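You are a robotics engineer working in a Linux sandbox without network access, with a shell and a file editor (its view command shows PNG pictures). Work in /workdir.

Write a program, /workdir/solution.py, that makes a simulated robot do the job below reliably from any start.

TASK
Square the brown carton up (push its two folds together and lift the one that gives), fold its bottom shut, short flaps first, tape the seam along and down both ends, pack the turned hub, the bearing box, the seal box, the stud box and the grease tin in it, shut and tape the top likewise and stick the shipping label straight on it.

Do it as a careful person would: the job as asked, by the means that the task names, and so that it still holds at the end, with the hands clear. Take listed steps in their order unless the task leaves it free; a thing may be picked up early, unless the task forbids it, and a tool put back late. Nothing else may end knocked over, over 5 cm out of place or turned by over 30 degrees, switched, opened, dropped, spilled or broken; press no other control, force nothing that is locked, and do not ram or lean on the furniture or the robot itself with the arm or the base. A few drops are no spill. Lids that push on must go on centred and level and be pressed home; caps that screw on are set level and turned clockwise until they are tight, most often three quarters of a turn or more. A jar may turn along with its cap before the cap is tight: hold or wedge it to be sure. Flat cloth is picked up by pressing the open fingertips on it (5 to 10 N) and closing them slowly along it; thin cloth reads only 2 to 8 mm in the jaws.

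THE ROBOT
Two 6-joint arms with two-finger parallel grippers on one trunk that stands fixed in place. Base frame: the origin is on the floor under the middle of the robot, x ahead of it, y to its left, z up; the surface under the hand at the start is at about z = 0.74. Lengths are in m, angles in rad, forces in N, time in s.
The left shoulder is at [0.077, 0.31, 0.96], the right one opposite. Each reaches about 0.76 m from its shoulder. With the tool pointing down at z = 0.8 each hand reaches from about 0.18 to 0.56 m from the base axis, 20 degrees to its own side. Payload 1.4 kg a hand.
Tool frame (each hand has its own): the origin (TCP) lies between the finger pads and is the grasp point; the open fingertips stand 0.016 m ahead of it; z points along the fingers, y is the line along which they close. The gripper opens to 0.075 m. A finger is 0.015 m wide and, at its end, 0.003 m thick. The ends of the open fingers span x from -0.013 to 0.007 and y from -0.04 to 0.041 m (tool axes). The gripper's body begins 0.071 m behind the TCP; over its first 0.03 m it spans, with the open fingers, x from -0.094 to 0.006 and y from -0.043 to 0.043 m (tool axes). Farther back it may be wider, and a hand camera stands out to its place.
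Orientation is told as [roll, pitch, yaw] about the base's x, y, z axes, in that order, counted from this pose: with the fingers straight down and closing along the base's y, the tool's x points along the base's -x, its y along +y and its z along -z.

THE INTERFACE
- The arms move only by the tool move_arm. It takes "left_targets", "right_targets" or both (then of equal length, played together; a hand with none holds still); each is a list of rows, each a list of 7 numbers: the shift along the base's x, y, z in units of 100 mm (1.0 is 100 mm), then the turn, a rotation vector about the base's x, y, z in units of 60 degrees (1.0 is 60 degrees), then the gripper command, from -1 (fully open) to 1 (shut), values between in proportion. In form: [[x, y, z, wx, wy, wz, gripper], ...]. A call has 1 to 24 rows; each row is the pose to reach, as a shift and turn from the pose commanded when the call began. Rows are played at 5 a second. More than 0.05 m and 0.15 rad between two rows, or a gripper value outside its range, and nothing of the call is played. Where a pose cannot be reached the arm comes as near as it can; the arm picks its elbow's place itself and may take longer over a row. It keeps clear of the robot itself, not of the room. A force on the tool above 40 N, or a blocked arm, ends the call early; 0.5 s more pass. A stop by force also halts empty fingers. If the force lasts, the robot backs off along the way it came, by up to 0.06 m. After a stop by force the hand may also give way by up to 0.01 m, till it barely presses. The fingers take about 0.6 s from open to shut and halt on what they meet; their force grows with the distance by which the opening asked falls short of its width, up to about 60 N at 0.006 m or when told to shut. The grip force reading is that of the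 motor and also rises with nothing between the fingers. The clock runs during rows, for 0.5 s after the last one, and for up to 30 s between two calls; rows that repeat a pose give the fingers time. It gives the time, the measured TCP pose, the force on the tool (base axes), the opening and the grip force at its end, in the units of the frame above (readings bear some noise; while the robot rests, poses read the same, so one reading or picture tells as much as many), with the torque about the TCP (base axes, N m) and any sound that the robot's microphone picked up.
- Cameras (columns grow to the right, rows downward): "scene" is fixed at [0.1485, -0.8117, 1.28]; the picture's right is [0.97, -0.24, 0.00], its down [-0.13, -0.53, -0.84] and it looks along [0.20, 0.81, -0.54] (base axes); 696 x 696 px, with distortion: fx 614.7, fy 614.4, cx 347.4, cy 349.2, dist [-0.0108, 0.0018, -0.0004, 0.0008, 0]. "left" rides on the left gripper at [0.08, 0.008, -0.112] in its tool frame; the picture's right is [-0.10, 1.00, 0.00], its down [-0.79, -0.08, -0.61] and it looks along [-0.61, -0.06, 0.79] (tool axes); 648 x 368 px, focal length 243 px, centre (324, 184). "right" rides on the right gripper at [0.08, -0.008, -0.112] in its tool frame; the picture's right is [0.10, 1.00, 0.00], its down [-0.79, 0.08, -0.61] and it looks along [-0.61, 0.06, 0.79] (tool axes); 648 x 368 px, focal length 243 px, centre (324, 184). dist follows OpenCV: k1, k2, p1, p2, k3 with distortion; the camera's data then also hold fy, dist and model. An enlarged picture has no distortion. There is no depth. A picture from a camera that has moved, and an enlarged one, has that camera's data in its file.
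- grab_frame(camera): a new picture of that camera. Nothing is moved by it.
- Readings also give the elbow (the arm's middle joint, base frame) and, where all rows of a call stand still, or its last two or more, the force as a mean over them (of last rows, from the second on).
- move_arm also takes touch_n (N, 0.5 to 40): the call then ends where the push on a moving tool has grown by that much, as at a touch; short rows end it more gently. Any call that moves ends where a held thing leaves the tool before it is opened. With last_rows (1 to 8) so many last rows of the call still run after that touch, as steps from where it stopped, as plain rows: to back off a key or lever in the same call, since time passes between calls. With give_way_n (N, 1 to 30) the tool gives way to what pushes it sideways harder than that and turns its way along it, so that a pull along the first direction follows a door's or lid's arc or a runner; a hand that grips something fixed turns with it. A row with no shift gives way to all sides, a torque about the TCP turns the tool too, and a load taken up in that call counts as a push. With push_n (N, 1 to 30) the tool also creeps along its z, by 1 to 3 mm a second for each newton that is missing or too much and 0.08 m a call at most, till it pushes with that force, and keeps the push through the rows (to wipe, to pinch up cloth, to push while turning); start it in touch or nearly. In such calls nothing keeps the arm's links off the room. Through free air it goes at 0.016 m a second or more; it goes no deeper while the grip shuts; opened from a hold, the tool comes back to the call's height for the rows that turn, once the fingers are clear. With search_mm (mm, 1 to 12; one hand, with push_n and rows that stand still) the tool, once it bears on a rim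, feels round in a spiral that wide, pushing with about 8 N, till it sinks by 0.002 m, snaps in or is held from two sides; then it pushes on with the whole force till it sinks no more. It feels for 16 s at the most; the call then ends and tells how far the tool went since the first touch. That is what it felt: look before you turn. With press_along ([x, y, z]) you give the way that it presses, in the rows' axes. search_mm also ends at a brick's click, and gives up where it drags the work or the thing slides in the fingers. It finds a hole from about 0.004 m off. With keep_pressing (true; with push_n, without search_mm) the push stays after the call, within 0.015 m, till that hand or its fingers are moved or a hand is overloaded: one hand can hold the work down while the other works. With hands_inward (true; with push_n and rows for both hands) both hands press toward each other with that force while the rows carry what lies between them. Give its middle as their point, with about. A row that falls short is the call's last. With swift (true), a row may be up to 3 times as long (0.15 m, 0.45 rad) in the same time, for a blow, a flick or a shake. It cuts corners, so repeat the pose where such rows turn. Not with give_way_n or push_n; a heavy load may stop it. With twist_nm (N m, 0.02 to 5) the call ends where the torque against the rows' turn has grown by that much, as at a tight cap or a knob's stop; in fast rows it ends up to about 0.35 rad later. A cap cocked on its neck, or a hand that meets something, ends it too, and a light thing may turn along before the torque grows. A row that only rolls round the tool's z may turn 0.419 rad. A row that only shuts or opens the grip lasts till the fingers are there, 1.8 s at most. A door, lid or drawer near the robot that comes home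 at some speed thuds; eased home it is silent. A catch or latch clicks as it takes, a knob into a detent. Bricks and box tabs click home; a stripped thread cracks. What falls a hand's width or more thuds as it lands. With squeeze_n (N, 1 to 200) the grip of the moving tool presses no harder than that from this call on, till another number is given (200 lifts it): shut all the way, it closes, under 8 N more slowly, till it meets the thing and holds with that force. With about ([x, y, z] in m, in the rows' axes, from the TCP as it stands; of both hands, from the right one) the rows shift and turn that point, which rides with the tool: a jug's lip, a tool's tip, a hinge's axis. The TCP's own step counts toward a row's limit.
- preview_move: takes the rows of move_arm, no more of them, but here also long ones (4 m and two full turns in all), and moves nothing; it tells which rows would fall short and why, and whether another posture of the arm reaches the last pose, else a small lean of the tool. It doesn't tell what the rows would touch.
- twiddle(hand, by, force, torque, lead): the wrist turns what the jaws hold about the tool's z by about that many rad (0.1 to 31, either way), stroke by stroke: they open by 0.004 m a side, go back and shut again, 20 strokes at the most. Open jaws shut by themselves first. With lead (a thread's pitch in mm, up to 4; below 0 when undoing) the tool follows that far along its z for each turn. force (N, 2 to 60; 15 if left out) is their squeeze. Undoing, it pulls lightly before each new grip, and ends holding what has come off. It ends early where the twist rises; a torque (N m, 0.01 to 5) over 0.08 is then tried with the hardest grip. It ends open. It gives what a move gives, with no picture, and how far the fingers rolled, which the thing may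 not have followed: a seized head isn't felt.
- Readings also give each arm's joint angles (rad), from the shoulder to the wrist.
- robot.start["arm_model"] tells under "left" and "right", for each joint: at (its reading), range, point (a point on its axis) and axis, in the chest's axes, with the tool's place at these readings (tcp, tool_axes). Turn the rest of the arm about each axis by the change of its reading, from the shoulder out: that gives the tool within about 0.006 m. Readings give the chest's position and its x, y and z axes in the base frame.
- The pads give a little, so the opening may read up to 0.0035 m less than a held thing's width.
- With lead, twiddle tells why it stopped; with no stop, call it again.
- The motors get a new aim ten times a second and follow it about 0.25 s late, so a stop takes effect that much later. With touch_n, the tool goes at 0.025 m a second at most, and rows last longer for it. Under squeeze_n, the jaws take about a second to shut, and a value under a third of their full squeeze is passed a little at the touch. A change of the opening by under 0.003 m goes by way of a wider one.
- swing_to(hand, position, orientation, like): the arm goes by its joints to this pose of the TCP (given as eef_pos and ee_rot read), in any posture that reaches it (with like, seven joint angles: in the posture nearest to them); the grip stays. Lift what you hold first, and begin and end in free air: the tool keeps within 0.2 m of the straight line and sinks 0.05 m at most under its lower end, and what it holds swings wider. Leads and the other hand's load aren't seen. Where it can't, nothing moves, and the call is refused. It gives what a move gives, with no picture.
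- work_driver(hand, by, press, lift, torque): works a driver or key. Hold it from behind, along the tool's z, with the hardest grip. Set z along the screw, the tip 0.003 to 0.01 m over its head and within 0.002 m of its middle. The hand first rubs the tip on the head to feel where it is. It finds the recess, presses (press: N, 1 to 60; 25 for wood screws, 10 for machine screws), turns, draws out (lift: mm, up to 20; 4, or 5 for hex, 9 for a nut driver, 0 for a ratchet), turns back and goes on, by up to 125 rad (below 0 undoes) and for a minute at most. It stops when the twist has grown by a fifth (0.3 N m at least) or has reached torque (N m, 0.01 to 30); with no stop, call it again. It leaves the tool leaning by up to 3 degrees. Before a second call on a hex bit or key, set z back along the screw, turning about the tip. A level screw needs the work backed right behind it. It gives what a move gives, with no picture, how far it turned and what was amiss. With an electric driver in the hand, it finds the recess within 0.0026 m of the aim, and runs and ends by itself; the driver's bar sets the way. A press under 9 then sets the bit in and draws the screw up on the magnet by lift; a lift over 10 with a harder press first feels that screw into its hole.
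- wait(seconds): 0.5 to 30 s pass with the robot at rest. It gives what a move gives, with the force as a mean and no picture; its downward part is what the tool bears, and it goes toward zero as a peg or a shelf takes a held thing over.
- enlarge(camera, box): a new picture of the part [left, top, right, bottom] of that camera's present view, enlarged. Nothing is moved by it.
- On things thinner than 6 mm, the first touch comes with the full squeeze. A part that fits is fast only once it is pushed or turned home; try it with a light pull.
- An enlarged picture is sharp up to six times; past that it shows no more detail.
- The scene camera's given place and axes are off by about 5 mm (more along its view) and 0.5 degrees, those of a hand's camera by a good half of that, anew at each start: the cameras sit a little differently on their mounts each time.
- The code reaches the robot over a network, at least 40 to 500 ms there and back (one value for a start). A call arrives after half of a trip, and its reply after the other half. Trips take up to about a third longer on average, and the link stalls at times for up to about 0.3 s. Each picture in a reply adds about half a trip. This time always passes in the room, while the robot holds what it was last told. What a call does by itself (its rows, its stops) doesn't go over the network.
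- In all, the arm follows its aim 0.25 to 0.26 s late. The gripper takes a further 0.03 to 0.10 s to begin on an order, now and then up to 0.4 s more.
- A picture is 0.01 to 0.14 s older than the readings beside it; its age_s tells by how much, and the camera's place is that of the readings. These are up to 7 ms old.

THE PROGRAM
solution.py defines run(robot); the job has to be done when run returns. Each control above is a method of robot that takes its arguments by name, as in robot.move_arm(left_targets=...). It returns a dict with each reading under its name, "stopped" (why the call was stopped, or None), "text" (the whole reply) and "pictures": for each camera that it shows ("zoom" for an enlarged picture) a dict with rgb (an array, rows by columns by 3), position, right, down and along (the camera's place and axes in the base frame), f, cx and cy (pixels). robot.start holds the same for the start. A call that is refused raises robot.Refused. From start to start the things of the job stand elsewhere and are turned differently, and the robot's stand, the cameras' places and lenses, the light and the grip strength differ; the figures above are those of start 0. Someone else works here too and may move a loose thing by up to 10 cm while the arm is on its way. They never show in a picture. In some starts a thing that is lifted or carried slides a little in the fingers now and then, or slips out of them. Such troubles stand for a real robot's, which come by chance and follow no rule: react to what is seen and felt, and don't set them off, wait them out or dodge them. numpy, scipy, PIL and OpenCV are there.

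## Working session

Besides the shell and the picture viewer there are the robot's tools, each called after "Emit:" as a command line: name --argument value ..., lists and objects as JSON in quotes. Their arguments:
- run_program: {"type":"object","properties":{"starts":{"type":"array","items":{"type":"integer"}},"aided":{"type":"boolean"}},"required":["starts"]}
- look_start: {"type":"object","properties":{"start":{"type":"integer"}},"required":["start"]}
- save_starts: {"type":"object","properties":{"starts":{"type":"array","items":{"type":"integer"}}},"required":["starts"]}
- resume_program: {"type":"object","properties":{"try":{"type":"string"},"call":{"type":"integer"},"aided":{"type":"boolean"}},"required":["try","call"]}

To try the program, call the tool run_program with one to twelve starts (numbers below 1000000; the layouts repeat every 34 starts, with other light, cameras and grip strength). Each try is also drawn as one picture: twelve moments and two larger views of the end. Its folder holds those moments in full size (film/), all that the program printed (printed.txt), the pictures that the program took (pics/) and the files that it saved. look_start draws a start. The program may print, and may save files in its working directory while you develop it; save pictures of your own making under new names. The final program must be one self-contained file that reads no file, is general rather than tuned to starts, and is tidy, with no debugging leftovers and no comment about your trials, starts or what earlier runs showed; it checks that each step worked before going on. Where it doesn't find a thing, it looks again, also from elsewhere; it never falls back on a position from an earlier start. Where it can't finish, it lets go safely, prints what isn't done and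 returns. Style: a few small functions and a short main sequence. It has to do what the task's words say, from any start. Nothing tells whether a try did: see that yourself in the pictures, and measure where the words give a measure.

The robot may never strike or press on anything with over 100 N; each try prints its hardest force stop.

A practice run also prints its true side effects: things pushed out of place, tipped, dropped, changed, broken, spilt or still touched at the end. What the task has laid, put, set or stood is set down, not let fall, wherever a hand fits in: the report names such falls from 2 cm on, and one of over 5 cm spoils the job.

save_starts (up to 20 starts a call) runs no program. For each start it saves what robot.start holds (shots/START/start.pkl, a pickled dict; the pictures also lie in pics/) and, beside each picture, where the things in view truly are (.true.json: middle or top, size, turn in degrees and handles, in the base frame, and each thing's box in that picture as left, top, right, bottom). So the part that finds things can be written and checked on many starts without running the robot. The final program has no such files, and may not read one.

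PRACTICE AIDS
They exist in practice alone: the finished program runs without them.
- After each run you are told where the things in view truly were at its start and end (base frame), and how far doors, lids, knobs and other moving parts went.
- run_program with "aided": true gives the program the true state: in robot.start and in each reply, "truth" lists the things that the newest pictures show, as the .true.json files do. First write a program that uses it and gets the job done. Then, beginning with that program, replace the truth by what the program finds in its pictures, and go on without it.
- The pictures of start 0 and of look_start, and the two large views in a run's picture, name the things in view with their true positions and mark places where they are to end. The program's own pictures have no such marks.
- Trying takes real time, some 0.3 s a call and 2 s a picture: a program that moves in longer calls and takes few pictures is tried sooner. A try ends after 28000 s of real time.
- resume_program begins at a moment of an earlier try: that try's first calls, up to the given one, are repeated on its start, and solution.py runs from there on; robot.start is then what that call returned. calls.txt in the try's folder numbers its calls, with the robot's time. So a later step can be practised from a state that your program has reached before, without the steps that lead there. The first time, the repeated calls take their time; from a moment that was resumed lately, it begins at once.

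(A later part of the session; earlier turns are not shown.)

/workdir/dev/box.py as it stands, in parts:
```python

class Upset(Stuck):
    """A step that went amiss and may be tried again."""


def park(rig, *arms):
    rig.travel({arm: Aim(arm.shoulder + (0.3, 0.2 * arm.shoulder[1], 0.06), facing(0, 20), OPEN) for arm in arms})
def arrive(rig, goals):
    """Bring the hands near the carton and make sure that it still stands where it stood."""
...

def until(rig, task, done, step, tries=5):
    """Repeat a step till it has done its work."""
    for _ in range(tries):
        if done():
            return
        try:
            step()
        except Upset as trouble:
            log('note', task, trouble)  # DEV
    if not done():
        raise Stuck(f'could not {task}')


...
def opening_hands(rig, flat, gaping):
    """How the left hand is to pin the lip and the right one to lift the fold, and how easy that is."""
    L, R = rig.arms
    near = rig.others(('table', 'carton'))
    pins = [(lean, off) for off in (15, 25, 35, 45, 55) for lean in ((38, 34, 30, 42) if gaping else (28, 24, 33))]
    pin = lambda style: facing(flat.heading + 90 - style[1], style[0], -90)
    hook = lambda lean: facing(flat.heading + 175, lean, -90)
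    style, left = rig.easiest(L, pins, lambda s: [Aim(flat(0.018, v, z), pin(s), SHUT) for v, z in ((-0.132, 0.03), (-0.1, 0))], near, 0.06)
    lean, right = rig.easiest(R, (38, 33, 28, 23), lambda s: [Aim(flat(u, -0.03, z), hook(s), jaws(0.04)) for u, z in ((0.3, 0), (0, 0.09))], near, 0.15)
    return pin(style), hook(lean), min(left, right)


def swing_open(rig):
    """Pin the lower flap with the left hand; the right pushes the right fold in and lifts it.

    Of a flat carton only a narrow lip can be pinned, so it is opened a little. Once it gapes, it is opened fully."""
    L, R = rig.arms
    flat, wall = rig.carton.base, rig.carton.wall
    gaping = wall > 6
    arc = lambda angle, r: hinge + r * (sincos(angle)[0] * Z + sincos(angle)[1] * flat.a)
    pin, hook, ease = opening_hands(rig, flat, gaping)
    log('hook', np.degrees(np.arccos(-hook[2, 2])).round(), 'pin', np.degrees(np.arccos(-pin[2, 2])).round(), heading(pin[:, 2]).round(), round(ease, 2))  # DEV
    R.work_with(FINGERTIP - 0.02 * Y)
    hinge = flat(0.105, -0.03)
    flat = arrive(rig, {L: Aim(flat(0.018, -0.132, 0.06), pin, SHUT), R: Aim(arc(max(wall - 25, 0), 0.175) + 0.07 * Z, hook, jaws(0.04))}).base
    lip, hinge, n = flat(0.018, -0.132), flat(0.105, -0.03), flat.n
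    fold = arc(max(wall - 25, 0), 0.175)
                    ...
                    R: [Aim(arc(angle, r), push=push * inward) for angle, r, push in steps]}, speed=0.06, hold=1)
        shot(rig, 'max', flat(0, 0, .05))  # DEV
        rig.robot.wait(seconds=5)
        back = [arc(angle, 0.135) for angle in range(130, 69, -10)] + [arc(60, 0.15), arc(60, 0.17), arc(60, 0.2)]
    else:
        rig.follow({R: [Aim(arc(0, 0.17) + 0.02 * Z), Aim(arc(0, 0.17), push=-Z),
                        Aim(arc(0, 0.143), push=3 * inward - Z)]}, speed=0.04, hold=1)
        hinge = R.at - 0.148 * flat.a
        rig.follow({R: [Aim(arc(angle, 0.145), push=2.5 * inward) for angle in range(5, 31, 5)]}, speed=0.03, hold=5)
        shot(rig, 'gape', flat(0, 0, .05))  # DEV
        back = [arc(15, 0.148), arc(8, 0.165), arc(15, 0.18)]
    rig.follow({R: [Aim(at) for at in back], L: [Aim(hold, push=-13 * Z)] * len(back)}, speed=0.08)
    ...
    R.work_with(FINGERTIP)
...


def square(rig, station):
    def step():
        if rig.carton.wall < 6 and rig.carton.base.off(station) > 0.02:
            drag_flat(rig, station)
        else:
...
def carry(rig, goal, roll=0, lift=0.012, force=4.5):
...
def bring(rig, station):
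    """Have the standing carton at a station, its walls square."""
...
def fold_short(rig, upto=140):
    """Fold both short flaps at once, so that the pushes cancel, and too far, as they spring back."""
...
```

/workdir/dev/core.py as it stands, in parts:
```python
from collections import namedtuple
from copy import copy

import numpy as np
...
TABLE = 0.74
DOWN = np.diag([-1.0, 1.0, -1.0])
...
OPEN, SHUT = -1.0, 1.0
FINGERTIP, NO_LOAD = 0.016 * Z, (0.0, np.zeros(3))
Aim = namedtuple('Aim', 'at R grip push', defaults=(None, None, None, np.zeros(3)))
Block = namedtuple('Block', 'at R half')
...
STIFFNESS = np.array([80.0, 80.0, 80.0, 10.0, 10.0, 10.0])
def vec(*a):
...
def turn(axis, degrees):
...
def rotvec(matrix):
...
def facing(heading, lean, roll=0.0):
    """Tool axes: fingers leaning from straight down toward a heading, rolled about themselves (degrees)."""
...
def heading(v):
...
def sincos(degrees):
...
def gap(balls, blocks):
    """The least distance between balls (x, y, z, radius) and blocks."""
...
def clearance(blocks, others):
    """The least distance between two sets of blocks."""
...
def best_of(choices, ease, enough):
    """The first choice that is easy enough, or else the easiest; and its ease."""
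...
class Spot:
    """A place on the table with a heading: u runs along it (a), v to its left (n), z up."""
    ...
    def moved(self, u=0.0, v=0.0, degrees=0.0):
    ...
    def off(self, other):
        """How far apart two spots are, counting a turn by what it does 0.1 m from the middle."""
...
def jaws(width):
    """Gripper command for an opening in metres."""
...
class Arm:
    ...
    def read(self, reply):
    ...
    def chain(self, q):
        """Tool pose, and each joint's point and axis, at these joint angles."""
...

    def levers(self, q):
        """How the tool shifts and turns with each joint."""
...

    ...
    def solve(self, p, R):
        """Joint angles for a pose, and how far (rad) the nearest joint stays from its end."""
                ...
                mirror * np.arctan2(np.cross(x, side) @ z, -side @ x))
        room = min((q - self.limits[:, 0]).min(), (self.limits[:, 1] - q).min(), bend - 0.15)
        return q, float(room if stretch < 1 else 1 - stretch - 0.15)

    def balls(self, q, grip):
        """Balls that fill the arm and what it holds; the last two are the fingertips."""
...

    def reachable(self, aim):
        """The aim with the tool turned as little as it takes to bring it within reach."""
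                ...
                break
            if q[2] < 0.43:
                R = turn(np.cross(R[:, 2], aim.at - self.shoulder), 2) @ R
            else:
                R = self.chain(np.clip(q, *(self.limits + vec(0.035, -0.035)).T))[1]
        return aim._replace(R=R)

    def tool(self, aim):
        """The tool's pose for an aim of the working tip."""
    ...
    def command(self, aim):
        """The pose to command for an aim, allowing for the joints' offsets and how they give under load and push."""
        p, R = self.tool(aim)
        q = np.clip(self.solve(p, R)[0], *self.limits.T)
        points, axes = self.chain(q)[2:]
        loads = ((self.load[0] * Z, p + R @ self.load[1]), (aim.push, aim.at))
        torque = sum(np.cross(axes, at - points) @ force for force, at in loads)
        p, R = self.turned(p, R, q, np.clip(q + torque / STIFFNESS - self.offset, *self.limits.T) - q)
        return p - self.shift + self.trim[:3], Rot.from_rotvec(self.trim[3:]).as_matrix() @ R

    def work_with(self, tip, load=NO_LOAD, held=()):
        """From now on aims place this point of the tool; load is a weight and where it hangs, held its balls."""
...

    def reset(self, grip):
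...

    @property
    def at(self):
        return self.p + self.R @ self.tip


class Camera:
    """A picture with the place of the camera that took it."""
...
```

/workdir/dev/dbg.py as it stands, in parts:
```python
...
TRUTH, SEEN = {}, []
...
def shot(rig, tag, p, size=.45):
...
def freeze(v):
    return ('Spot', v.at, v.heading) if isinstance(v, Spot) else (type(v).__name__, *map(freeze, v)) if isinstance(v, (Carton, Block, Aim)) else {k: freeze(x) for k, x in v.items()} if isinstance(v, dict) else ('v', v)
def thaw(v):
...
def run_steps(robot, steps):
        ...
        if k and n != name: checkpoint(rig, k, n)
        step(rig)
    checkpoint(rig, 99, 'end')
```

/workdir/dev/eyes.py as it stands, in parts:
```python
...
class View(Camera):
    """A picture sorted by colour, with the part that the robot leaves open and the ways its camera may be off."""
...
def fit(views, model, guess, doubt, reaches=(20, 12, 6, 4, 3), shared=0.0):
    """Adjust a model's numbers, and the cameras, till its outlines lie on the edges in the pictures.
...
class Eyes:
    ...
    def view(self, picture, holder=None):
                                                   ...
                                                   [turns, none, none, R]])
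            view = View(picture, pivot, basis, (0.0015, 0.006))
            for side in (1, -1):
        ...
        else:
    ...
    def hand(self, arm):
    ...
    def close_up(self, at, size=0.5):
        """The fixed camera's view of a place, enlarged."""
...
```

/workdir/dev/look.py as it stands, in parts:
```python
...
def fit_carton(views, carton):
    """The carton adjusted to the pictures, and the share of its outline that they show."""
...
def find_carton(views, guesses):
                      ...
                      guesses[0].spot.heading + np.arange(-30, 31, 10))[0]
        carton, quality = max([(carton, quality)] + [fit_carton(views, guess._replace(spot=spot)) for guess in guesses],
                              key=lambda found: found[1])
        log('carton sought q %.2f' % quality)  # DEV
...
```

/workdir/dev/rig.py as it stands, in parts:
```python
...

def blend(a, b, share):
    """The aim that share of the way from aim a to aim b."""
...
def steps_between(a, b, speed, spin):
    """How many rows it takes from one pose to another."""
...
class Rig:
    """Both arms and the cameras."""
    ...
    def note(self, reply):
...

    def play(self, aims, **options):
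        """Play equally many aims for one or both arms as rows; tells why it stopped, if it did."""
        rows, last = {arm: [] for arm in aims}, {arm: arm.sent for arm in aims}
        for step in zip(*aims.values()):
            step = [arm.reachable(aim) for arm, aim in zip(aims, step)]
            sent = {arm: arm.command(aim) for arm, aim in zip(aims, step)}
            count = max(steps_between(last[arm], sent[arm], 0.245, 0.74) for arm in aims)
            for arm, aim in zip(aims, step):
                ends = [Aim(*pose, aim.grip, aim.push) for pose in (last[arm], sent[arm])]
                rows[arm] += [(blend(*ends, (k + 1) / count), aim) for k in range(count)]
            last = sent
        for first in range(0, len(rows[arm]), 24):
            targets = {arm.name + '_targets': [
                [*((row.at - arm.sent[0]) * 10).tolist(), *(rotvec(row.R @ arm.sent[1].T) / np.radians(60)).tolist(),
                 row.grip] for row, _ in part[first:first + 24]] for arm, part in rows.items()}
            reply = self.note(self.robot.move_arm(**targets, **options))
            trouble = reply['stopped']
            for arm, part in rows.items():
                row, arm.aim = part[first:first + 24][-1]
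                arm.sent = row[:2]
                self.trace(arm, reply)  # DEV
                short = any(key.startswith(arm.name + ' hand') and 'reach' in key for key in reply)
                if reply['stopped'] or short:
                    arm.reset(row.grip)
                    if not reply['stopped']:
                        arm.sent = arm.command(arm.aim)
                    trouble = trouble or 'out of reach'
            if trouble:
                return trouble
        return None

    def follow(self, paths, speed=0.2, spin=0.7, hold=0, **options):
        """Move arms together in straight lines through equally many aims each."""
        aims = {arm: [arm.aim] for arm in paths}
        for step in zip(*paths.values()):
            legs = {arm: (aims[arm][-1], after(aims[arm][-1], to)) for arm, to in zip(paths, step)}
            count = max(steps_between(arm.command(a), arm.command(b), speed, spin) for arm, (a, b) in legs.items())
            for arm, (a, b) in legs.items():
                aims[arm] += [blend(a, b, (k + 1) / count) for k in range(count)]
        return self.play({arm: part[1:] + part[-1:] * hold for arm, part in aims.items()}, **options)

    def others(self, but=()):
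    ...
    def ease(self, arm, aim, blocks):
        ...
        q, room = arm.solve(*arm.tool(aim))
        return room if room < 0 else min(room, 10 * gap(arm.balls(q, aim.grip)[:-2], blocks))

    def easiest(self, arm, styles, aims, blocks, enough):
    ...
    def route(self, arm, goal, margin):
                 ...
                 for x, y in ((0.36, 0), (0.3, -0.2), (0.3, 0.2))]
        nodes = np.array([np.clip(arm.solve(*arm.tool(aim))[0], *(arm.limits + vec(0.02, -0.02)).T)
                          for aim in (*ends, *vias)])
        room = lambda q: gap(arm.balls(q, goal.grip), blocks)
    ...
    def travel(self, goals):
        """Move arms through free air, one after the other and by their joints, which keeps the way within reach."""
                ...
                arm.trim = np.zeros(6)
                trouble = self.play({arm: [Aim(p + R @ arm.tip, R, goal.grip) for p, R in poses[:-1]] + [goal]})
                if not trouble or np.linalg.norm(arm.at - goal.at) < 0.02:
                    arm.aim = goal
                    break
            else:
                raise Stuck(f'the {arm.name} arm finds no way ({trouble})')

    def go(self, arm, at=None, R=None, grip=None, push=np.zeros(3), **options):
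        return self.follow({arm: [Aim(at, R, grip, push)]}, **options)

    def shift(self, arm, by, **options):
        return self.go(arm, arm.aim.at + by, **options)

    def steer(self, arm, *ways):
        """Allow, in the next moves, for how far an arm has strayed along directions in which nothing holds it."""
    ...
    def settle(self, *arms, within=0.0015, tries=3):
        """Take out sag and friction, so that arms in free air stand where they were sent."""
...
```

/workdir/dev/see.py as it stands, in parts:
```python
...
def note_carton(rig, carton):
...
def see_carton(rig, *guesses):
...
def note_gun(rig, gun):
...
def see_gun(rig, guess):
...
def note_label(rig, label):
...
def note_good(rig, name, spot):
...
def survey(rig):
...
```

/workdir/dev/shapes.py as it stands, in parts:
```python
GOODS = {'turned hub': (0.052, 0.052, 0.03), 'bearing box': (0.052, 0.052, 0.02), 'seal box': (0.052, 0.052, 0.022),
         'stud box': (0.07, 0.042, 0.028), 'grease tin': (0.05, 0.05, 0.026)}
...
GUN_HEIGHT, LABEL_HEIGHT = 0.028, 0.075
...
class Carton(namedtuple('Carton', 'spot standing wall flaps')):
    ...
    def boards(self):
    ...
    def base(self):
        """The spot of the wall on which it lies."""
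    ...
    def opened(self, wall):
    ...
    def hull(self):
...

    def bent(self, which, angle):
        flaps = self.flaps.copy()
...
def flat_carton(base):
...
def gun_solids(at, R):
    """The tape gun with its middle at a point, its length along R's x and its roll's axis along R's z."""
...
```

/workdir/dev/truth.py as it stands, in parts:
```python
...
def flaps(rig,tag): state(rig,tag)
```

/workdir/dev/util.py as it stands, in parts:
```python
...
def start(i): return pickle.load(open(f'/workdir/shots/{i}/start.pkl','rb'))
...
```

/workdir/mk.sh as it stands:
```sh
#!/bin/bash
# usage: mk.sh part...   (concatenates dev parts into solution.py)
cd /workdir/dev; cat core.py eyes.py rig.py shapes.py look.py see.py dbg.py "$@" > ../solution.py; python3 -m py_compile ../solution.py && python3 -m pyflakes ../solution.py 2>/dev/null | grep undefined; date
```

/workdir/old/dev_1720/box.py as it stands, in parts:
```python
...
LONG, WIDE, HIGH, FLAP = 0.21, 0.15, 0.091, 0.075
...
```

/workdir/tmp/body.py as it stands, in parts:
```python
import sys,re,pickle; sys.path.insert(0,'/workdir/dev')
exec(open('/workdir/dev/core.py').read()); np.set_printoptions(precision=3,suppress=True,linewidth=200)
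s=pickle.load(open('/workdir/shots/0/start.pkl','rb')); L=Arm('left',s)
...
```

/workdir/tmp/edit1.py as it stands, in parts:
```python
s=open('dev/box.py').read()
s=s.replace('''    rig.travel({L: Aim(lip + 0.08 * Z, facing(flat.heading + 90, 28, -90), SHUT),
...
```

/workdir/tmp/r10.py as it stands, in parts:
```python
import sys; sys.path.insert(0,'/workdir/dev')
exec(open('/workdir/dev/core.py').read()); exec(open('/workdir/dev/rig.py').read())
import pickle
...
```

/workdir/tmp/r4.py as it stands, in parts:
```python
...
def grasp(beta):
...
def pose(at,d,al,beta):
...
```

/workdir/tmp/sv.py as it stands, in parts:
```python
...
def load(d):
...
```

```bash
cd /workdir && python3 - <<'E'
p='dev/core.py'; s=open(p).read()
s=s.replace('''        room = min((q - self.limits[:, 0]).min(), (self.limits[:, 1] - q).min(), bend - 0.15)
''','''        room = min((q - self.ends[:, 0]).min(), (self.ends[:, 1] - q).min(), bend - self.offset[2] - 0.15)
''')
s=s.replace('''    def levers(self, q):''','''    @property
    def ends(self):
        """The true angles at which the joints' readings reach their limits."""
        return self.limits + self.offset[:, None]

    def levers(self, q):''')
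s=s.replace('''            if q[2] < 0.43:
                R = turn(np.cross(R[:, 2], aim.at - self.shoulder), 2) @ R
            else:
                R = self.chain(np.clip(q, *(self.limits + vec(0.035, -0.035)).T))[1]''','''            if q[2] - self.offset[2] < 0.43:
                R = turn(np.cross(R[:, 2], aim.at - self.shoulder), 2) @ R
            else:
                R = self.chain(self.confined(q, 0.035))[1]''')
s=s.replace('''    def reachable(self, aim):''','''    def confined(self, q, margin=0.0):
        return np.clip(q, *(self.ends + (margin, -margin)).T)

    def reachable(self, aim):''')
s=s.replace('''        q = np.clip(self.solve(p, R)[0], *self.limits.T)
''','''        q = self.confined(self.solve(p, R)[0])
''')
s=s.replace('''np.clip(q + torque / STIFFNESS - self.offset, *self.limits.T) - q)''','''self.confined(q + torque / STIFFNESS, 0.015) - self.offset - q)''')
open(p,'w').write(s)

p='dev/rig.py'; s=open(p).read()
s=s.replace('''def blend(''','''class Upset(Stuck):
    """A step that went amiss and may be tried again."""


def blend(''',1)
a=s.index('    def play('); b=s.index('    def follow(')
s=s[:a]+'''    def play(self, aims, **options):
        """Play equally many aims for one or both arms as rows; a call that ends early is an upset."""
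        rows, last = {arm: [] for arm in aims}, {arm: arm.sent for arm in aims}
        for step in zip(*aims.values()):
            step = [arm.reachable(aim) for arm, aim in zip(aims, step)]
            sent = {arm: arm.command(aim) for arm, aim in zip(aims, step)}
            count = max(steps_between(last[arm], sent[arm], 0.245, 0.74) for arm in aims)
            for arm, aim in zip(aims, step):
                ends = [Aim(*pose, aim.grip, aim.push) for pose in (last[arm], sent[arm])]
                rows[arm] += [(blend(*ends, (k + 1) / count), aim) for k in range(count)]
            last = sent
        for first in range(0, len(rows[arm]), 24):
            targets = {arm.name + '_targets': [
                [*((row.at - arm.sent[0]) * 10).tolist(), *(rotvec(row.R @ arm.sent[1].T) / np.radians(60)).tolist(),
                 row.grip] for row, _ in part[first:first + 24]] for arm, part in rows.items()}
            reply = self.note(self.robot.move_arm(**targets, **options))
            for arm, part in rows.items():
                row, arm.aim = part[first:first + 24][-1]
                arm.sent = row[:2]
                self.trace(arm, reply)  # DEV
            trouble = reply['stopped'] or next((key for key in reply if 'out of reach' in key), None)
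            if trouble:
                for arm in rows:
                    self.relax(arm)
                raise Upset(trouble)

    def relax(self, arm):
        """Command an arm to stand where it is, so that the next rows start from a known pose."""
        with suppress(self.robot.Refused):
            angles = Rot.from_matrix(arm.told[1] @ DOWN).as_euler('xyz')
            told = arm.told
            self.note(self.robot.swing_to(hand=arm.name, position=arm.told[0].tolist(), orientation=angles.tolist(),
                                          like=np.insert(arm.q, 2, 0).tolist()))
        arm.reset(arm.aim.grip)
        arm.sent, arm.trim = told, np.zeros(6)
        self.trace(arm, self.reply)  # DEV

'''+s[b:]
s=s.replace('''        return self.play({arm: part[1:]''','''        self.play({arm: part[1:]''')
s=s.replace('''        return room if room < 0 else min(room, 10 * gap(arm.balls(q, aim.grip)[:-2], blocks))
''','''        if room < 0:
            return room
        sent = arm.solve(*arm.command(aim))[0] if aim.push.any() else q - arm.offset
        return min(room, 10 * gap(arm.balls(q, aim.grip)[:-2], blocks), 10 * gap(arm.balls(sent, aim.grip), [self.blocks['bench']]))
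''')
s=s.replace('''        nodes = np.array([np.clip(arm.solve(*arm.tool(aim))[0], *(arm.limits + vec(0.02, -0.02)).T)
                          for aim in (*ends, *vias)])''','''        nodes = np.array([arm.confined(arm.solve(*arm.tool(aim))[0], 0.03) for aim in (*ends, *vias)])''')
a=s.index("                trouble = self.play({arm: [Aim(p + R"); b=s.index('    def go(')
s=s[:a]+'''                try:
                    self.play({arm: [Aim(p + R @ arm.tip, R, goal.grip) for p, R in poses[:-1]] + [goal]})
                    break
                except Upset as trouble:
                    if margin > 0.05 or 'out of reach' not in str(trouble):
                        raise

'''+s[b:]
s=s.replace("        return self.follow({arm: [Aim(at, R, grip, push)]}, **options)","        self.follow({arm: [Aim(at, R, grip, push)]}, **options)").replace("        return self.go(arm, arm.aim.at + by","        self.go(arm, arm.aim.at + by")
open(p,'w').write(s)

p='dev/core.py'; s=open(p).read()
s=s.replace("from copy import copy\n","from contextlib import suppress\nfrom copy import copy\n"); open(p,'w').write(s)

p='dev/shapes.py'; s=open(p).read()
s=s.replace('''    def bent(self, which, angle):''','''    def variants(self):
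        """The shapes that it may have taken."""
        if not self.standing:
            return [self.opened(wall) for wall in (2, 15, 45, 75, 110)]
        return [self.bent((1, 3), short).bent((0, 2), long) for short, long in ((-35, 0), (0, 0), (50, 0), (88, 0), (90, 50), (90, 90))]

    def bent(self, which, angle):''')
open(p,'w').write(s)
p='dev/look.py'; s=open(p).read()
s=s.replace('''[fit_carton(views, guess._replace(spot=spot)) for guess in guesses],''','''[fit_carton(views, guess._replace(spot=spot)) for guess in guesses]
                              + [fit_carton(views, guess) for guess in guesses[0].variants()],''')
open(p,'w').write(s)

p='dev/box.py'; s=open(p).read()
s=s.replace('''class Upset(Stuck):
    """A step that went amiss and may be tried again."""


''','')
s=s.replace('''def until(rig''','''def withdraw(rig):
    """Draw the empty hands back and up from whatever they touch."""
    for arm in rig.arms:
        if not len(arm.held):
            arm.work_with(FINGERTIP)
            back = arm.at - 0.04 * arm.R[:, 2] + 0.01 * Z
            with suppress(Upset):
                rig.follow({arm: [Aim(arm.at), Aim(back), Aim(back + 0.06 * Z)]}, speed=0.08)


def until(rig''')
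s=s.replace('''            log('note', task, trouble)  # DEV
''','''            log('note', task, trouble)  # DEV
            withdraw(rig)
            see_carton(rig)
''')
s=s.replace('''[Aim(flat(0.018, v, z), pin(s), SHUT) for v, z in ((-0.132, 0.03), (-0.1, 0))], near, 0.06)''','''[Aim(flat(0.018, -0.132, 0.02), pin(s), SHUT), Aim(flat(0.018, -0.105), pin(s), SHUT, -14 * Z)], near, 0.08)''')
s=s.replace("gaping = wall > 6","gaping = wall > 5").replace("rig.carton.wall < 6 and","rig.carton.wall <= 5 and").replace("range(5, 31, 5)]}, speed=0.03, hold=5)","range(5, 36, 5)]}, speed=0.03, hold=5)")
open(p,'w').write(s)
p='dev/dbg.py'; s=open(p).read()
s=s.replace('''        step(rig)
    checkpoint''','''        try: step(rig)
        except Exception as e:
            import traceback; log('note FAIL', n, repr(e), [(f.name, f.lineno) for f in traceback.extract_tb(e.__traceback__)][2:]); print('FAIL', n, repr(e)[:100]); return
    checkpoint''')
open(p,'w').write(s)
E
cat > tmp/off.py <<'E'
import sys,pickle,os,json,time,glob
for f in ('core','eyes','rig','shapes','look','see')+tuple(os.environ.get('PARTS','box').split()): exec(open('/workdir/dev/%s.py'%f).read())
np.set_printoptions(precision=3,suppress=True,linewidth=200)
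log=check_carton=check_spot=lambda *a:None
def wrap(d,p): return (d+p/2)%p-p/2
EDGES=[.22,.22,.37,.27,.27,.32,.32,.27,.32,.22,.27,.27,.27,.22,.22,.32,.22,.32,.27,.22,.32,.22,.32,.27,.32,.32,.27,.27,.32,.32,.32,.27,.27,.27]
def truth(i):
    T={}
    for c in ('scene','left','right'): T.update({v['name']:v for v in json.load(open('/workdir/shots/%d/pics/000_%s.true.json'%(i,c)))['things']})
    for d in glob.glob('/workdir/runs/047_start%d/survey.pkl'%(i+34)): T.update(pickle.load(open(d,'rb'))[2])
    return T
def layout(i):
    st=pickle.load(open('/workdir/shots/%d/start.pkl'%i,'rb'))
    class Rb: start=st
    rig=Rig(Rb); T=truth(i); rig.goods={}; e=EDGES[i]
    if 'brown carton' in T: c=T['brown carton']; base=Spot(c['centre'],c['yaw'])
    else:
        c=T['brown carton back wall']['centre']; base=Spot((c[0],c[1]+.15),-90)
    note_carton(rig,flat_carton(base))
    g=T.get('red tape gun'); note_gun(rig,Spot(g['centre'],g['yaw']) if g else Spot((base.at[0]+.04,base.at[1]-.39),5)); rig.gun_home=rig.gun
    l=T['shipping label']; note_label(rig,Spot(l['centre'],wrap(l['yaw']+90,180)))
    for k in GOODS:
        if k in T: note_good(rig,k,Spot(T[k]['centre'],T[k]['yaw']))
    rig.low,rig.high=vec(e,-.95),vec(e+(.34 if i==0 else .38 if i==10 else .42),.35)
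    rig.blocks['table'] = Block(vec(rig.low[0] + 0.4, 0, TABLE - 0.1), np.eye(3), vec(0.4, 1, 0.1))
    rig.blocks['leaflet'] = Block(vec(rig.high[0] + 0.11, 0, TABLE + 0.14), np.eye(3), vec(0.1, 1, 0.14))
    return rig
E
python3 - <<'E'
exec(open('/workdir/tmp/off.py').read())
for i in range(34):
    r=layout(i); T=truth(i); print(i,r.low[0],r.carton.base.at[:2],round(r.carton.base.heading),'L',r.label.at[:2],round(r.label.heading),'G',*( (r.gun.at[:2],round(r.gun.heading)) if 'red tape gun' in T else ()),len(r.goods))
E
```

```text
0 0.22 [ 0.311 -0.149] -84 L [0.532 0.104] 14 G [ 0.441 -0.517] 0 5
1 0.22 [ 0.422 -0.204] -124 L [0.553 0.052] 12 G [ 0.484 -0.58 ] -11 5
2 0.37 [ 0.491 -0.215] -77 L [0.627 0.012] -1 G [ 0.591 -0.555] 31 5
3 0.27 [ 0.506 -0.262] -104 L [0.658 0.012] 11 G 5
4 0.27 [ 0.474 -0.267] -86 L [ 0.541 -0.052] 0 G [ 0.474 -0.664] 12 5
5 0.32 [ 0.426 -0.245] -76 L [0.585 0.074] 13 G 5
6 0.32 [ 0.432 -0.272] -62 L [ 0.606 -0.025] 22 G [ 0.546 -0.607] 3 5
7 0.27 [ 0.45  -0.125] -90 L [0.568 0.11 ] 0 G 5
8 0.32 [ 0.517 -0.201] -115 L [0.608 0.015] 22 G 5
9 0.22 [ 0.413 -0.179] -86 L [0.555 0.022] -6 G 5
10 0.27 [ 0.52  -0.295] -108 L [ 0.643 -0.04 ] -9 G 5
11 0.27 [ 0.467 -0.06 ] -95 L [0.523 0.165] 23 G 5
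12 0.27 [ 0.425 -0.284] -79 L [ 0.599 -0.008] 9 G 5
13 0.22 [ 0.377 -0.083] -87 L [0.555 0.121] 6 G [ 0.444 -0.536] 5 5
14 0.22 [ 0.4  -0.15] -90 L [0.535 0.137] -3 G 5
15 0.32 [ 0.438 -0.192] -60 L [0.621 0.076] -17 G 5
16 0.22 [ 0.334 -0.207] -96 L [0.517 0.152] -12 G [ 0.497 -0.597] 21 5
17 0.32 [ 0.494 -0.157] -92 L [0.664 0.057] -12 G 5
18 0.27 [ 0.445 -0.283] -91 L [ 0.618 -0.04 ] 0 G 5
19 0.22 [ 0.4   -0.175] -90 L [0.518 0.06 ] 0 G [ 0.434 -0.566] 10 5
20 0.32 [ 0.499 -0.267] -80 L [ 0.599 -0.015] -7 G 5
21 0.22 [ 0.407 -0.202] -76 L [0.471 0.008] 2 G 5
22 0.32 [ 0.48 -0.3 ] -101 L [ 0.612 -0.092] 2 G 5
23 0.27 [ 0.455 -0.108] -90 L [0.584 0.057] -1 G 5
24 0.32 [ 0.454 -0.247] -83 L [ 0.588 -0.038] 3 G 5
25 0.32 [ 0.458 -0.148] -90 L [0.604 0.104] -5 G 5
26 0.27 [ 0.394 -0.086] -86 L [0.506 0.169] 8 G 5
27 0.27 [ 0.478 -0.26 ] -78 L [0.613 0.017] 19 G 5
28 0.32 [ 0.5   -0.175] -90 L [0.618 0.06 ] 0 G [ 0.534 -0.566] 10 5
29 0.32 [ 0.477 -0.132] -80 L [0.563 0.114] -14 G 5
30 0.32 [ 0.45  -0.075] -90 L [0.568 0.16 ] 0 G 5
31 0.27 [ 0.421 -0.127] -75 L [0.609 0.15 ] -5 G [ 0.508 -0.458] 11 5
32 0.27 [ 0.497 -0.202] -101 L [0.568 0.017] 20 G 5
33 0.27 [ 0.527 -0.085] -90 L [0.585 0.205] 27 G 5
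```

```bash
cd /workdir && cat > dev/plan.py <<'E'


def near_spots(x, y, way, ways):
    """Spots round a favoured one, the nearest first."""
    spots = [Spot((x + dx, y + dy), way + by) for dx in np.arange(-0.04, 0.101, 0.02) for dy in np.arange(-0.16, 0.121, 0.02) for by in ways]
    return sorted(spots, key=Spot((x, y), way).off)


def room(rig, carton):
    """How far (dm) a carton stays from the things that remain in their places."""
    return 10 * clearance(carton.boards(), rig.others(('table', 'carton', *GOODS)))


def opening_station(rig):
    def eases(spot):
        yield 10 * (min(spot(0.018, -0.132)[0], spot(0.28, -0.03)[0]) - rig.low[0]) - 0.04
        yield from (room(rig, flat_carton(spot.moved(0, v)).opened(wall)) - 0.05 for wall, v in ((138, 0.02), (90, 0.02), (2, 0)))
        yield from (opening_hands(rig, spot.moved(0, v), gaping)[2] for gaping, v in ((True, 0.008), (False, 0)))
    return best_of(near_spots(max(rig.low[0] + 0.15, 0.43), -0.17, -90, (0, -10, 10, -20, -30)), eases, 0.07)
E
cat > tmp/p1.py <<'E'
exec(open('/workdir/tmp/off.py').read())
for i in range(34):
    r=layout(i); t=time.time()
    for k in GOODS: r.blocks.pop(k)
    s,e=opening_station(r); pin,hook,_=opening_hands(r,s,True)
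    print(i,r.low[0],s.at[:2],s.heading,'%.2f'%e,np.degrees(np.arccos(-pin[2,2])).round(),round(s.heading+90-heading(pin[:,2])),np.degrees(np.arccos(-hook[2,2])).round(),'t%.0f'%(time.time()-t),end=' | ' if i%2==0 else '\n')
E
PARTS="box plan" python3 tmp/p1.py
```

```text
0 0.22 [ 0.43 -0.17] -110.0 -0.05 30.0 15 23.0 t1 | 1 0.22 [ 0.41 -0.25] -120.0 0.07 38.0 55 38.0 t2
2 0.37 [ 0.54 -0.25] -120.0 0.00 38.0 15 38.0 t1 | 3 0.27 [ 0.43 -0.17] -90.0 0.07 30.0 15 38.0 t0
4 0.27 [ 0.43 -0.31] -110.0 0.07 34.0 45 28.0 t1 | 5 0.32 [ 0.47 -0.17] -110.0 0.07 38.0 15 38.0 t0
6 0.32 [ 0.47 -0.29] -110.0 0.07 38.0 25 38.0 t1 | 7 0.27 [ 0.43 -0.15] -110.0 0.07 30.0 15 28.0 t0
8 0.32 [ 0.47 -0.23] -110.0 0.07 38.0 15 33.0 t0 | 9 0.22 [ 0.41 -0.25] -120.0 0.07 38.0 55 38.0 t1
10 0.27 [ 0.43 -0.17] -90.0 0.07 30.0 15 38.0 t0 | 11 0.27 [ 0.43 -0.15] -110.0 0.07 30.0 15 28.0 t0
12 0.27 [ 0.41 -0.17] -80.0 0.07 30.0 25 28.0 t0 | 13 0.22 [ 0.43 -0.17] -110.0 0.07 30.0 15 23.0 t0
14 0.22 [ 0.43 -0.17] -110.0 0.07 30.0 15 28.0 t0 | 15 0.32 [ 0.47 -0.17] -110.0 0.07 38.0 15 38.0 t0
16 0.22 [ 0.43 -0.17] -100.0 0.07 30.0 15 38.0 t0 | 17 0.32 [ 0.47 -0.17] -110.0 0.07 38.0 15 28.0 t0
18 0.27 [ 0.43 -0.17] -80.0 0.07 34.0 25 23.0 t0 | 19 0.22 [ 0.43 -0.21] -110.0 0.05 30.0 15 23.0 t2
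20 0.32 [ 0.47 -0.27] -100.0 0.07 38.0 35 28.0 t0 | 21 0.22 [ 0.41 -0.27] -120.0 0.07 38.0 55 38.0 t1
22 0.32 [ 0.49 -0.33] -120.0 0.00 42.0 15 38.0 t1 | 23 0.27 [ 0.41 -0.21] -110.0 0.04 30.0 55 38.0 t1
24 0.32 [ 0.47 -0.29] -110.0 0.01 38.0 25 23.0 t1 | 25 0.32 [ 0.47 -0.17] -110.0 0.07 38.0 15 28.0 t0
26 0.27 [ 0.43 -0.11] -110.0 0.07 30.0 15 23.0 t1 | 27 0.27 [ 0.43 -0.17] -80.0 0.07 34.0 25 23.0 t0
28 0.32 [ 0.47 -0.19] -100.0 0.07 38.0 15 28.0 t0 | 29 0.32 [ 0.47 -0.15] -100.0 0.07 38.0 15 23.0 t0
30 0.32 [ 0.47 -0.11] -110.0 0.07 38.0 15 23.0 t1 | 31 0.27 [ 0.43 -0.13] -110.0 0.07 30.0 15 28.0 t0
32 0.27 [ 0.43 -0.23] -110.0 0.07 30.0 15 38.0 t0 | 33 0.27 [ 0.43 -0.17] -100.0 0.07 30.0 15 38.0 t0
```

```bash
cd /workdir && cat > dev/tape.py <<'E'


GUN_BALLS = np.array([(0.037 + 0.03 * c, 0.0085 + 0.03 * s, 0, 0.03) for s, c in map(sincos, range(0, 360, 45))]
                     + [(0.1415, -0.0505, z, 0.014) for z in (-0.014, 0.014)] + [(0.115, -0.025, 0, 0.027)]
                     + [(u, -0.017, 0, 0.018) for u in (-0.138, -0.11, -0.08, -0.05)])
ROLLER, GUN_MASS = vec(0.1415, -0.0505, 0), vec(0.03, 0, 0)
Grasp = namedtuple('Grasp', 'at R')
PLAIN = Grasp(vec(-0.045, -0.017, 0), facing(0, 30))
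REVERSED = Grasp(vec(-0.057, -0.017, 0), facing(0, 15, 180))


def grasp_aim(gun, grasp, up=0.0):
    return Aim(gun(*grasp.at[:2], GUN_HEIGHT + up), gun.R @ grasp.R, OPEN)


def hold_gun(rig, grasp):
    """From now on the right arm's aims place the roller."""
    rig.grasp, local = grasp, lambda p: (p - grasp.at) @ grasp.R
    rig.right.work_with(local(ROLLER), (4.2, local(GUN_MASS)), np.c_[local(GUN_BALLS[:, :3]), GUN_BALLS[:, 3]])


def see_grasp(rig):
    """Measure how the gun sits in the hand."""
    R = rig.right
    axes = R.R @ rig.grasp.R.T
    pose = lambda x: (R.p + axes @ (x[:3] - Rot.from_rotvec(x[3:]).apply(rig.grasp.at)), axes @ Rot.from_rotvec(x[3:]).as_matrix())
    R.held = R.held[:0]
    views = [rig.eyes.close_up(pose(np.zeros(6))[0], 0.4)] + [rig.eyes.hand(arm) for arm in rig.arms]
    found = fit(views, lambda x: gun_solids(*pose(x)), np.zeros(6), vec(0.01, 0.005, 0.01, 0.04, 0.12, 0.04), (24, 16, 10, 6, 4, 3))
    at, axes = pose(found.numbers * (found.quality > 0.3))
    log('gun in hand q%.2f' % found.quality, found.numbers[:3] * 1000, np.degrees(found.numbers[3:]), 'err', TRUTH.get('red tape gun') and ((at - TRUTH['red tape gun']['centre']) * 1000).round())  # DEV
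    hold_gun(rig, Grasp((R.p - at) @ axes, axes.T @ R.R))


def take_gun(rig, grasp):
    """Grip the lying gun by its handle and lift it."""
    R = rig.right
    R.work_with(np.zeros(3))
    for _ in range(3):
        before = rig.gun
        rig.travel({R: grasp_aim(before, grasp, 0.08)})
        if see_gun(rig, before).off(before) < 0.02:
            break
    rig.follow({R: [grasp_aim(rig.gun, grasp, 0.03)]}, speed=0.1)
    rig.settle(R)
    rig.follow({R: [grasp_aim(rig.gun, grasp)]}, speed=0.1)
    rig.settle(R)
    rig.go(R, grip=SHUT, hold=3)
    if not 0.012 < R.width < 0.03:
        rig.go(R, grip=OPEN, hold=2)
        raise Upset('the tape gun is not in the hand')
    hold_gun(rig, grasp)
    del rig.blocks['roll'], rig.blocks['handle']
    rig.shift(R, 0.07 * Z, speed=0.1)
    see_grasp(rig)


def lay_gun(rig, spot):
    """Set the gun down flat and let go."""
    R = rig.right
    lying = lambda up: Aim(spot(*ROLLER[:2], GUN_HEIGHT + up), spot.R @ rig.grasp.R)
    rig.travel({R: lying(0.07)})
    rig.follow({R: [lying(0.015)]}, speed=0.1)
    rig.settle(R)
    rig.follow({R: [lying(0.0)]}, speed=0.05)
    R.work_with(np.zeros(3))
    rig.go(R, speed=0.05, spin=0.2)
    rig.go(R, grip=OPEN, hold=2)
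    rig.shift(R, 0.08 * Z)
    R.work_with(FINGERTIP)
    see_gun(rig, spot)


def gun_rest(rig):
    """A place far to the right where the gun can be taken both ways."""
    R, near = rig.right, rig.others(('table', 'carton', 'roll', 'handle'))

    def eases(spot):
        yield 10 * (spot(-0.1)[0] - rig.low[0]) + 0.1
        yield 10 * gap(np.c_[spot(0, 0, GUN_HEIGHT) + GUN_BALLS[:, :3] @ spot.R.T, GUN_BALLS[:, 3]], near + [rig.carton.hull()])
        yield from (rig.ease(R, grasp_aim(spot, grasp, up), near) for grasp in (REVERSED, PLAIN) for up in (0, 0.08))
    R.work_with(np.zeros(3))
    rests = [Spot((x, y), way) for y in np.arange(-0.72, -0.5, 0.02) for way in range(20, 80, 10) for x in rig.low[0] + vec(0.1, 0.07, 0.13)]
    rest, ease = best_of(rests, eases, 0.12)
    log('gun rest', rest.at, rest.heading, ease)  # DEV
    R.work_with(FINGERTIP)
    return rest


def move_gun(rig, spot):
    def step():
        if not len(rig.right.held):
            take_gun(rig, PLAIN)
        lay_gun(rig, spot)
    until(rig, 'move the tape gun', lambda: not len(rig.right.held) and rig.gun.off(spot) < 0.025, step, 4)


def roller_aim(rig, carton, u, z, dip, push=np.zeros(3)):
    """The aim for the roller at u along the seam and z over the top, the gun's head dipped by so many degrees."""
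    return Aim(carton.spot(u, 0, carton.rim + 0.004 + z), carton.spot.R @ turn(Y, dip) @ turn(X, 90) @ rig.grasp.R, SHUT, push)


def astride_aim(carton, up, width, press=0.0, back=0.0):
    """The aim for the left hand with a finger on each long flap."""
    return Aim(carton.spot(-0.075 - back, 0, carton.rim + 0.004 + up), facing(carton.spot.heading, 40), jaws(width), -press * Z)


def steadying_aim(carton, up=0.0, press=0.0):
    """The aim for the left hand on the far long flap, out of the gun's way."""
    return Aim(carton.spot(0.0, 0.056, carton.rim + 0.004 + up), facing(carton.spot.heading - 42, 66), SHUT, -press * Z)


def hold_flaps(rig):
    """Press both long flaps flat with the left hand, while the gun waits at the right end."""
    L, R = rig.arms
    carton = arrive(rig, {L: astride_aim(rig.carton, 0.085, 0.075), R: roller_aim(rig, rig.carton, LONG / 2 + 0.06, -0.035, 90)})
    rig.settle(L)
    for step in (((0.05, 0.075), (0.035, 0.068, 5), (0.026, 0.056, 9)), ((0.014, 0.044, 13),), ((0.002, 0.03, 16),) * 2):
        rig.follow({L: [astride_aim(carton, *pose) for pose in step]}, speed=0.06)
    if min(see_carton(rig, carton.bent((0, 2), 88), carton.bent((0, 2), 60)).flaps[[0, 2]]) < 80:
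        raise Upset('the long flaps do not go down')


def run_tape(rig):
    """Run the roller up one end, along the seam and down the other end."""
    L, R = rig.arms
    carton, box, end = rig.carton, rig.carton.spot, LONG / 2
    a, height = box.a, carton.rim + 0.004
    roller = lambda *pose: roller_aim(rig, carton, *pose)

    def run(*aims):
        rig.follow({R: aims}, speed=0.05, spin=0.4, hold=1)
        rig.steer(R, box.n)

    rig.follow({R: [roller(end + 0.03, -0.047, 90)]}, speed=0.06)
    see_grasp(rig)
    rig.follow({R: [roller(end + 0.024, -0.047, 90)]}, speed=0.06)
    rig.settle(R, within=0.003)
    run(roller(end + 0.012, -0.047, 90, -4 * a))
    shot(rig, 'start wall', box(end, 0, height), .2)  # DEV
    corner = lambda angle, dip, press: roller(end + 0.012 * sincos(angle)[1], 0.012 * sincos(angle)[0], dip,
                                              -press * (sincos(angle)[1] * a + sincos(angle)[0] * Z))
    run(roller(end + 0.012, -0.005, 90, -4 * a + Z))
    shot(rig, 'corner', box(end, 0, height), .2)  # DEV
    run(corner(0, 90, 3), corner(45, 88, 3), corner(90, 86, 3), roller(0.07, 0.012, 85, -5 * Z))
    run(roller(0.0, 0.012, 83, -5 * Z))
    shot(rig, 'half', box(0, 0, height), .35); rig.eyes.hand(L)  # DEV
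    rig.follow({L: [astride_aim(carton, 0.005, 0.03), astride_aim(carton, 0.035, 0.03, 0, 0.01), Aim(box(-0.1, 0.09, height + 0.05), steadying_aim(carton).R),
                    Aim(box(-0.03, 0.12, height + 0.05), grip=SHUT)]}, speed=0.12)
    run(roller(-0.04, 0.012, 65, -5 * Z))
    run(roller(-0.07, 0.012, 45, -5 * Z))
    rig.follow({L: [steadying_aim(carton, 0.025)]}, speed=0.12)
    rig.settle(L, within=0.003)
    rig.follow({L: [steadying_aim(carton, 0, 10)]}, speed=0.05)
    shot(rig, 'steady', box(0, 0, height), .35)  # DEV
    run(roller(-end + 0.012, 0.012, 32, -4 * Z), roller(-end, 0.012, 32, -2.5 * Z))
    run(roller(-end - 0.012, 0.008, 32, 0.5 * (a - Z)), roller(-end - 0.017, -0.006, 32))
    shot(rig, 'over', box(-end, 0, height), .25)  # DEV
    run(roller(-end - 0.012, -0.008, 32, 3.5 * a))
    run(roller(-end - 0.012, -0.05, 32, 3.5 * a))
    shot(rig, 'finish', box(-end, 0, height), .25)  # DEV
    for pose in ((-end - 0.016, -0.05, 50), (-end - 0.03, -0.05, 65), (-end - 0.05, -0.03, 70), (-end - 0.07, 0.0, 70), (-end - 0.07, 0.04, 70)):
        rig.follow({R: [roller(*pose)]}, speed=0.06)
    rig.follow({L: [steadying_aim(carton, 0.004), steadying_aim(carton, 0.05)]}, speed=0.1)
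    see_carton(rig, carton.bent((0, 2), 90), carton.bent((0, 2), 50))
E
python3 - <<'E'
p='/workdir/dev/eyes.py'; s=open(p).read()
s=s.replace("view = View(picture, pivot, basis, (0.0015, 0.006))","view = View(picture, pivot, basis, vec(0.0015, 0.006) * (1 + 0.5 * holder.load[0] + 0.3 * np.linalg.norm(holder.aim.push)))")
open(p,'w').write(s)
p='/workdir/dev/dbg.py'; s=open(p).read()
s=s.replace("isinstance(v, (Carton, Block, Aim))","isinstance(v, tuple) and hasattr(v, '_fields')")
open(p,'w').write(s)
E
cat > dev/e1.py <<'E'


def plan(rig):
    edge=rig.low[0]
    stash={k:rig.blocks.pop(k) for k in GOODS}
    rig.S0,e=opening_station(rig); log('plan',rig.S0.at,rig.S0.heading,e)
    rig.blocks.update(stash)
    rig.S1=Spot((max(edge+.13,.41),-.17),-85); rig.S2=Spot((max(edge+.12,.40),-.2),-50)
def ready(r):
    r.rest=gun_rest(r); move_gun(r,r.rest); plan(r)
def run(robot):
    run_steps(robot,[('survey',survey),('ready',ready),('square',lambda r:square(r,r.S0)),
      ('stand',lambda r:(carry(r,r.carton._replace(spot=r.S1,standing=True,wall=90),90,.025),bring(r,r.S1))),
      ('short',lambda r:fold_short(r)),('toS2',lambda r:bring(r,r.S2)),('long',fold_long),
      ('take',lambda r:(park(r,r.left),take_gun(r,REVERSED))),('hold',hold_flaps),('tape',run_tape),('lay',lambda r:(park(r,r.left),lay_gun(r,r.rest)))])
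E
./mk.sh box.py tape.py plan.py e1.py
```

```text
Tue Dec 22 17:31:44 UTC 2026
```

Emit:
run_program --starts '[59,41]' --aided true

```text
start 59: the program ran to its end; ended at 434 s after 265 calls; force stops 0; side effects: none; picture: runs/050_start59/film.png
truly, at the start (base frame, m): brown carton middle [0.458, -0.148, 0.742], turned -90.0 degrees; turned hub middle [0.463, 0.252, 0.755], turned 162.0 degrees; brown carton inside top [0.418, -0.148, 0.818], turned -90.0 degrees; bearing box middle [0.614, 0.219, 0.75], turned 138.0 degrees; seal box middle [0.363, 0.161, 0.751], turned 166.0 degrees; stud box middle [0.463, 0.052, 0.754], turned -57.0 degrees; grease tin middle [0.339, 0.003, 0.753], turned -130.0 degrees; shipping label middle [0.604, 0.104, 0.815], turned -95.0 degrees; brown carton back bottom flap middle [0.375, -0.299, 0.751], turned to 0.0 degrees (shut 90.0, open 0.0); brown carton front bottom flap middle [0.374, -0.149, 0.742], turned to 0.0 degrees (shut 90.0, open 0.0); brown carton left bottom flap middle [0.377, -0.118, 0.748], turned to 0.0 degrees (shut 90.0, open 0.0); brown carton back wall middle [0.459, -0.298, 0.751], turned to 178.0 degrees (shut 90.0, open 0.0); brown carton right bottom flap middle [0.379, -0.329, 0.744], turned to -0.0 degrees (shut 90.0, open 0.0); brown carton left wall middle [0.457, -0.118, 0.748], turned to 2.0 degrees (shut 90.0, open 0.0); brown carton right wall middle [0.459, -0.328, 0.744], turned to 2.0 degrees (shut 90.0, open 0.0); brown carton back top flap middle [0.542, -0.297, 0.751], turned to 0.0 degrees (shut 90.0, open 0.0)
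truly, at the end (base frame, m): brown carton middle [0.351, -0.269, 0.861], turned -44.0 degrees; turned hub middle [0.463, 0.252, 0.755], turned 162.0 degrees; brown carton inside top [0.404, -0.214, 0.901], turned -44.0 degrees; seal box middle [0.363, 0.161, 0.751], turned 166.0 degrees; grease tin middle [0.339, 0.003, 0.753], turned -130.0 degrees; red tape gun middle [0.375, -0.693, 0.769], turned 19.0 degrees
truly, parts that move: brown carton back bottom flap turns from 90 (shut) to 0 (open) degrees: 0 at the start, 0 to 90.3 on the way, 90.3 at the end; brown carton front bottom flap turns from 90 (shut) to 0 (open) degrees: 0 at the start, -0.3 to 90.3 on the way, 90.3 at the end; brown carton left bottom flap turns from 90 (shut) to 0 (open) degrees: 0 at the start, 0 to 152.3 on the way, 90.5 at the end; brown carton back wall turns from 90 (shut) to 0 (open) degrees: 178 at the start, 45 to 178 on the way, 92.6 at the end; brown carton right bottom flap turns from 90 (shut) to 0 (open) degrees: -0 at the start, -0 to 149.9 on the way, 90.1 at the end; brown carton left wall turns from 90 (shut) to 0 (open) degrees: 2 at the start, 2 to 135 on the way, 87.4 at the end; brown carton right wall turns from 90 (shut) to 0 (open) degrees: 2 at the start, 2 to 135 on the way, 87.4 at the end; brown carton back top flap turns from 90 (shut) to 0 (open) degrees: 0 at the start, -0.9 to 2.1 on the way, 1.2 at the end

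start 41: the program ran to its end; ended at 498 s after 287 calls; force stops 0; side effects: none; picture: runs/050_start41/film.png
truly, at the start (base frame, m): brown carton middle [0.45, -0.125, 0.742], turned -90.0 degrees; turned hub middle [0.49, 0.199, 0.755], turned 74.0 degrees; brown carton inside top [0.41, -0.125, 0.818], turned -90.0 degrees; bearing box middle [0.346, 0.024, 0.75], turned 169.0 degrees; seal box middle [0.321, 0.172, 0.751], turned 34.0 degrees; stud box middle [0.478, 0.04, 0.754], turned -144.0 degrees; grease tin middle [0.338, 0.253, 0.753], turned -25.0 degrees; shipping label middle [0.568, 0.11, 0.815], turned -90.0 degrees; brown carton left bottom flap middle [0.37, -0.095, 0.748], turned to 0.0 degrees (shut 90.0, open 0.0); brown carton front bottom flap middle [0.366, -0.125, 0.742], turned to 0.0 degrees (shut 90.0, open 0.0); brown carton back bottom flap middle [0.366, -0.275, 0.751], turned to 0.0 degrees (shut 90.0, open 0.0); brown carton left wall middle [0.45, -0.095, 0.748], turned to 2.0 degrees (shut 90.0, open 0.0); brown carton right bottom flap middle [0.37, -0.305, 0.744], turned to -0.0 degrees (shut 90.0, open 0.0); brown carton back wall middle [0.45, -0.275, 0.751], turned to 178.0 degrees (shut 90.0, open 0.0); brown carton right wall middle [0.45, -0.305, 0.744], turned to 2.0 degrees (shut 90.0, open 0.0); brown carton left top flap middle [0.53, -0.095, 0.748], turned to 0.0 degrees (shut 90.0, open 0.0)
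truly, at the end (base frame, m): brown carton middle [0.341, -0.25, 0.861], turned -48.0 degrees; brown carton inside top [0.397, -0.198, 0.901], turned -48.0 degrees; bearing box middle [0.346, 0.024, 0.75], turned 169.0 degrees; seal box middle [0.321, 0.172, 0.751], turned 34.0 degrees; grease tin middle [0.338, 0.253, 0.753], turned -25.0 degrees; red tape gun middle [0.372, -0.696, 0.769], turned 19.0 degrees
truly, parts that move: brown carton left bottom flap turns from 90 (shut) to 0 (open) degrees: 0 at the start, 0 to 146.1 on the way, 90 at the end; brown carton front bottom flap turns from 90 (shut) to 0 (open) degrees: 0 at the start, -0.3 to 90.3 on the way, 90.3 at the end; brown carton back bottom flap turns from 90 (shut) to 0 (open) degrees: 0 at the start, 0 to 90.3 on the way, 90.3 at the end; brown carton left wall turns from 90 (shut) to 0 (open) degrees: 2 at the start, 2 to 135 on the way, 88.3 at the end; brown carton right bottom flap turns from 90 (shut) to 0 (open) degrees: -0 at the start, -0 to 149.5 on the way, 90 at the end; brown carton back wall turns from 90 (shut) to 0 (open) degrees: 178 at the start, 45 to 178 on the way, 91.7 at the end; brown carton right wall turns from 90 (shut) to 0 (open) degrees: 2 at the start, 2 to 135 on the way, 88.3 at the end; brown carton left top flap turns from 90 (shut) to 0 (open) degrees: 0 at the start, 0 to 0 on the way, 0 at the end
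```

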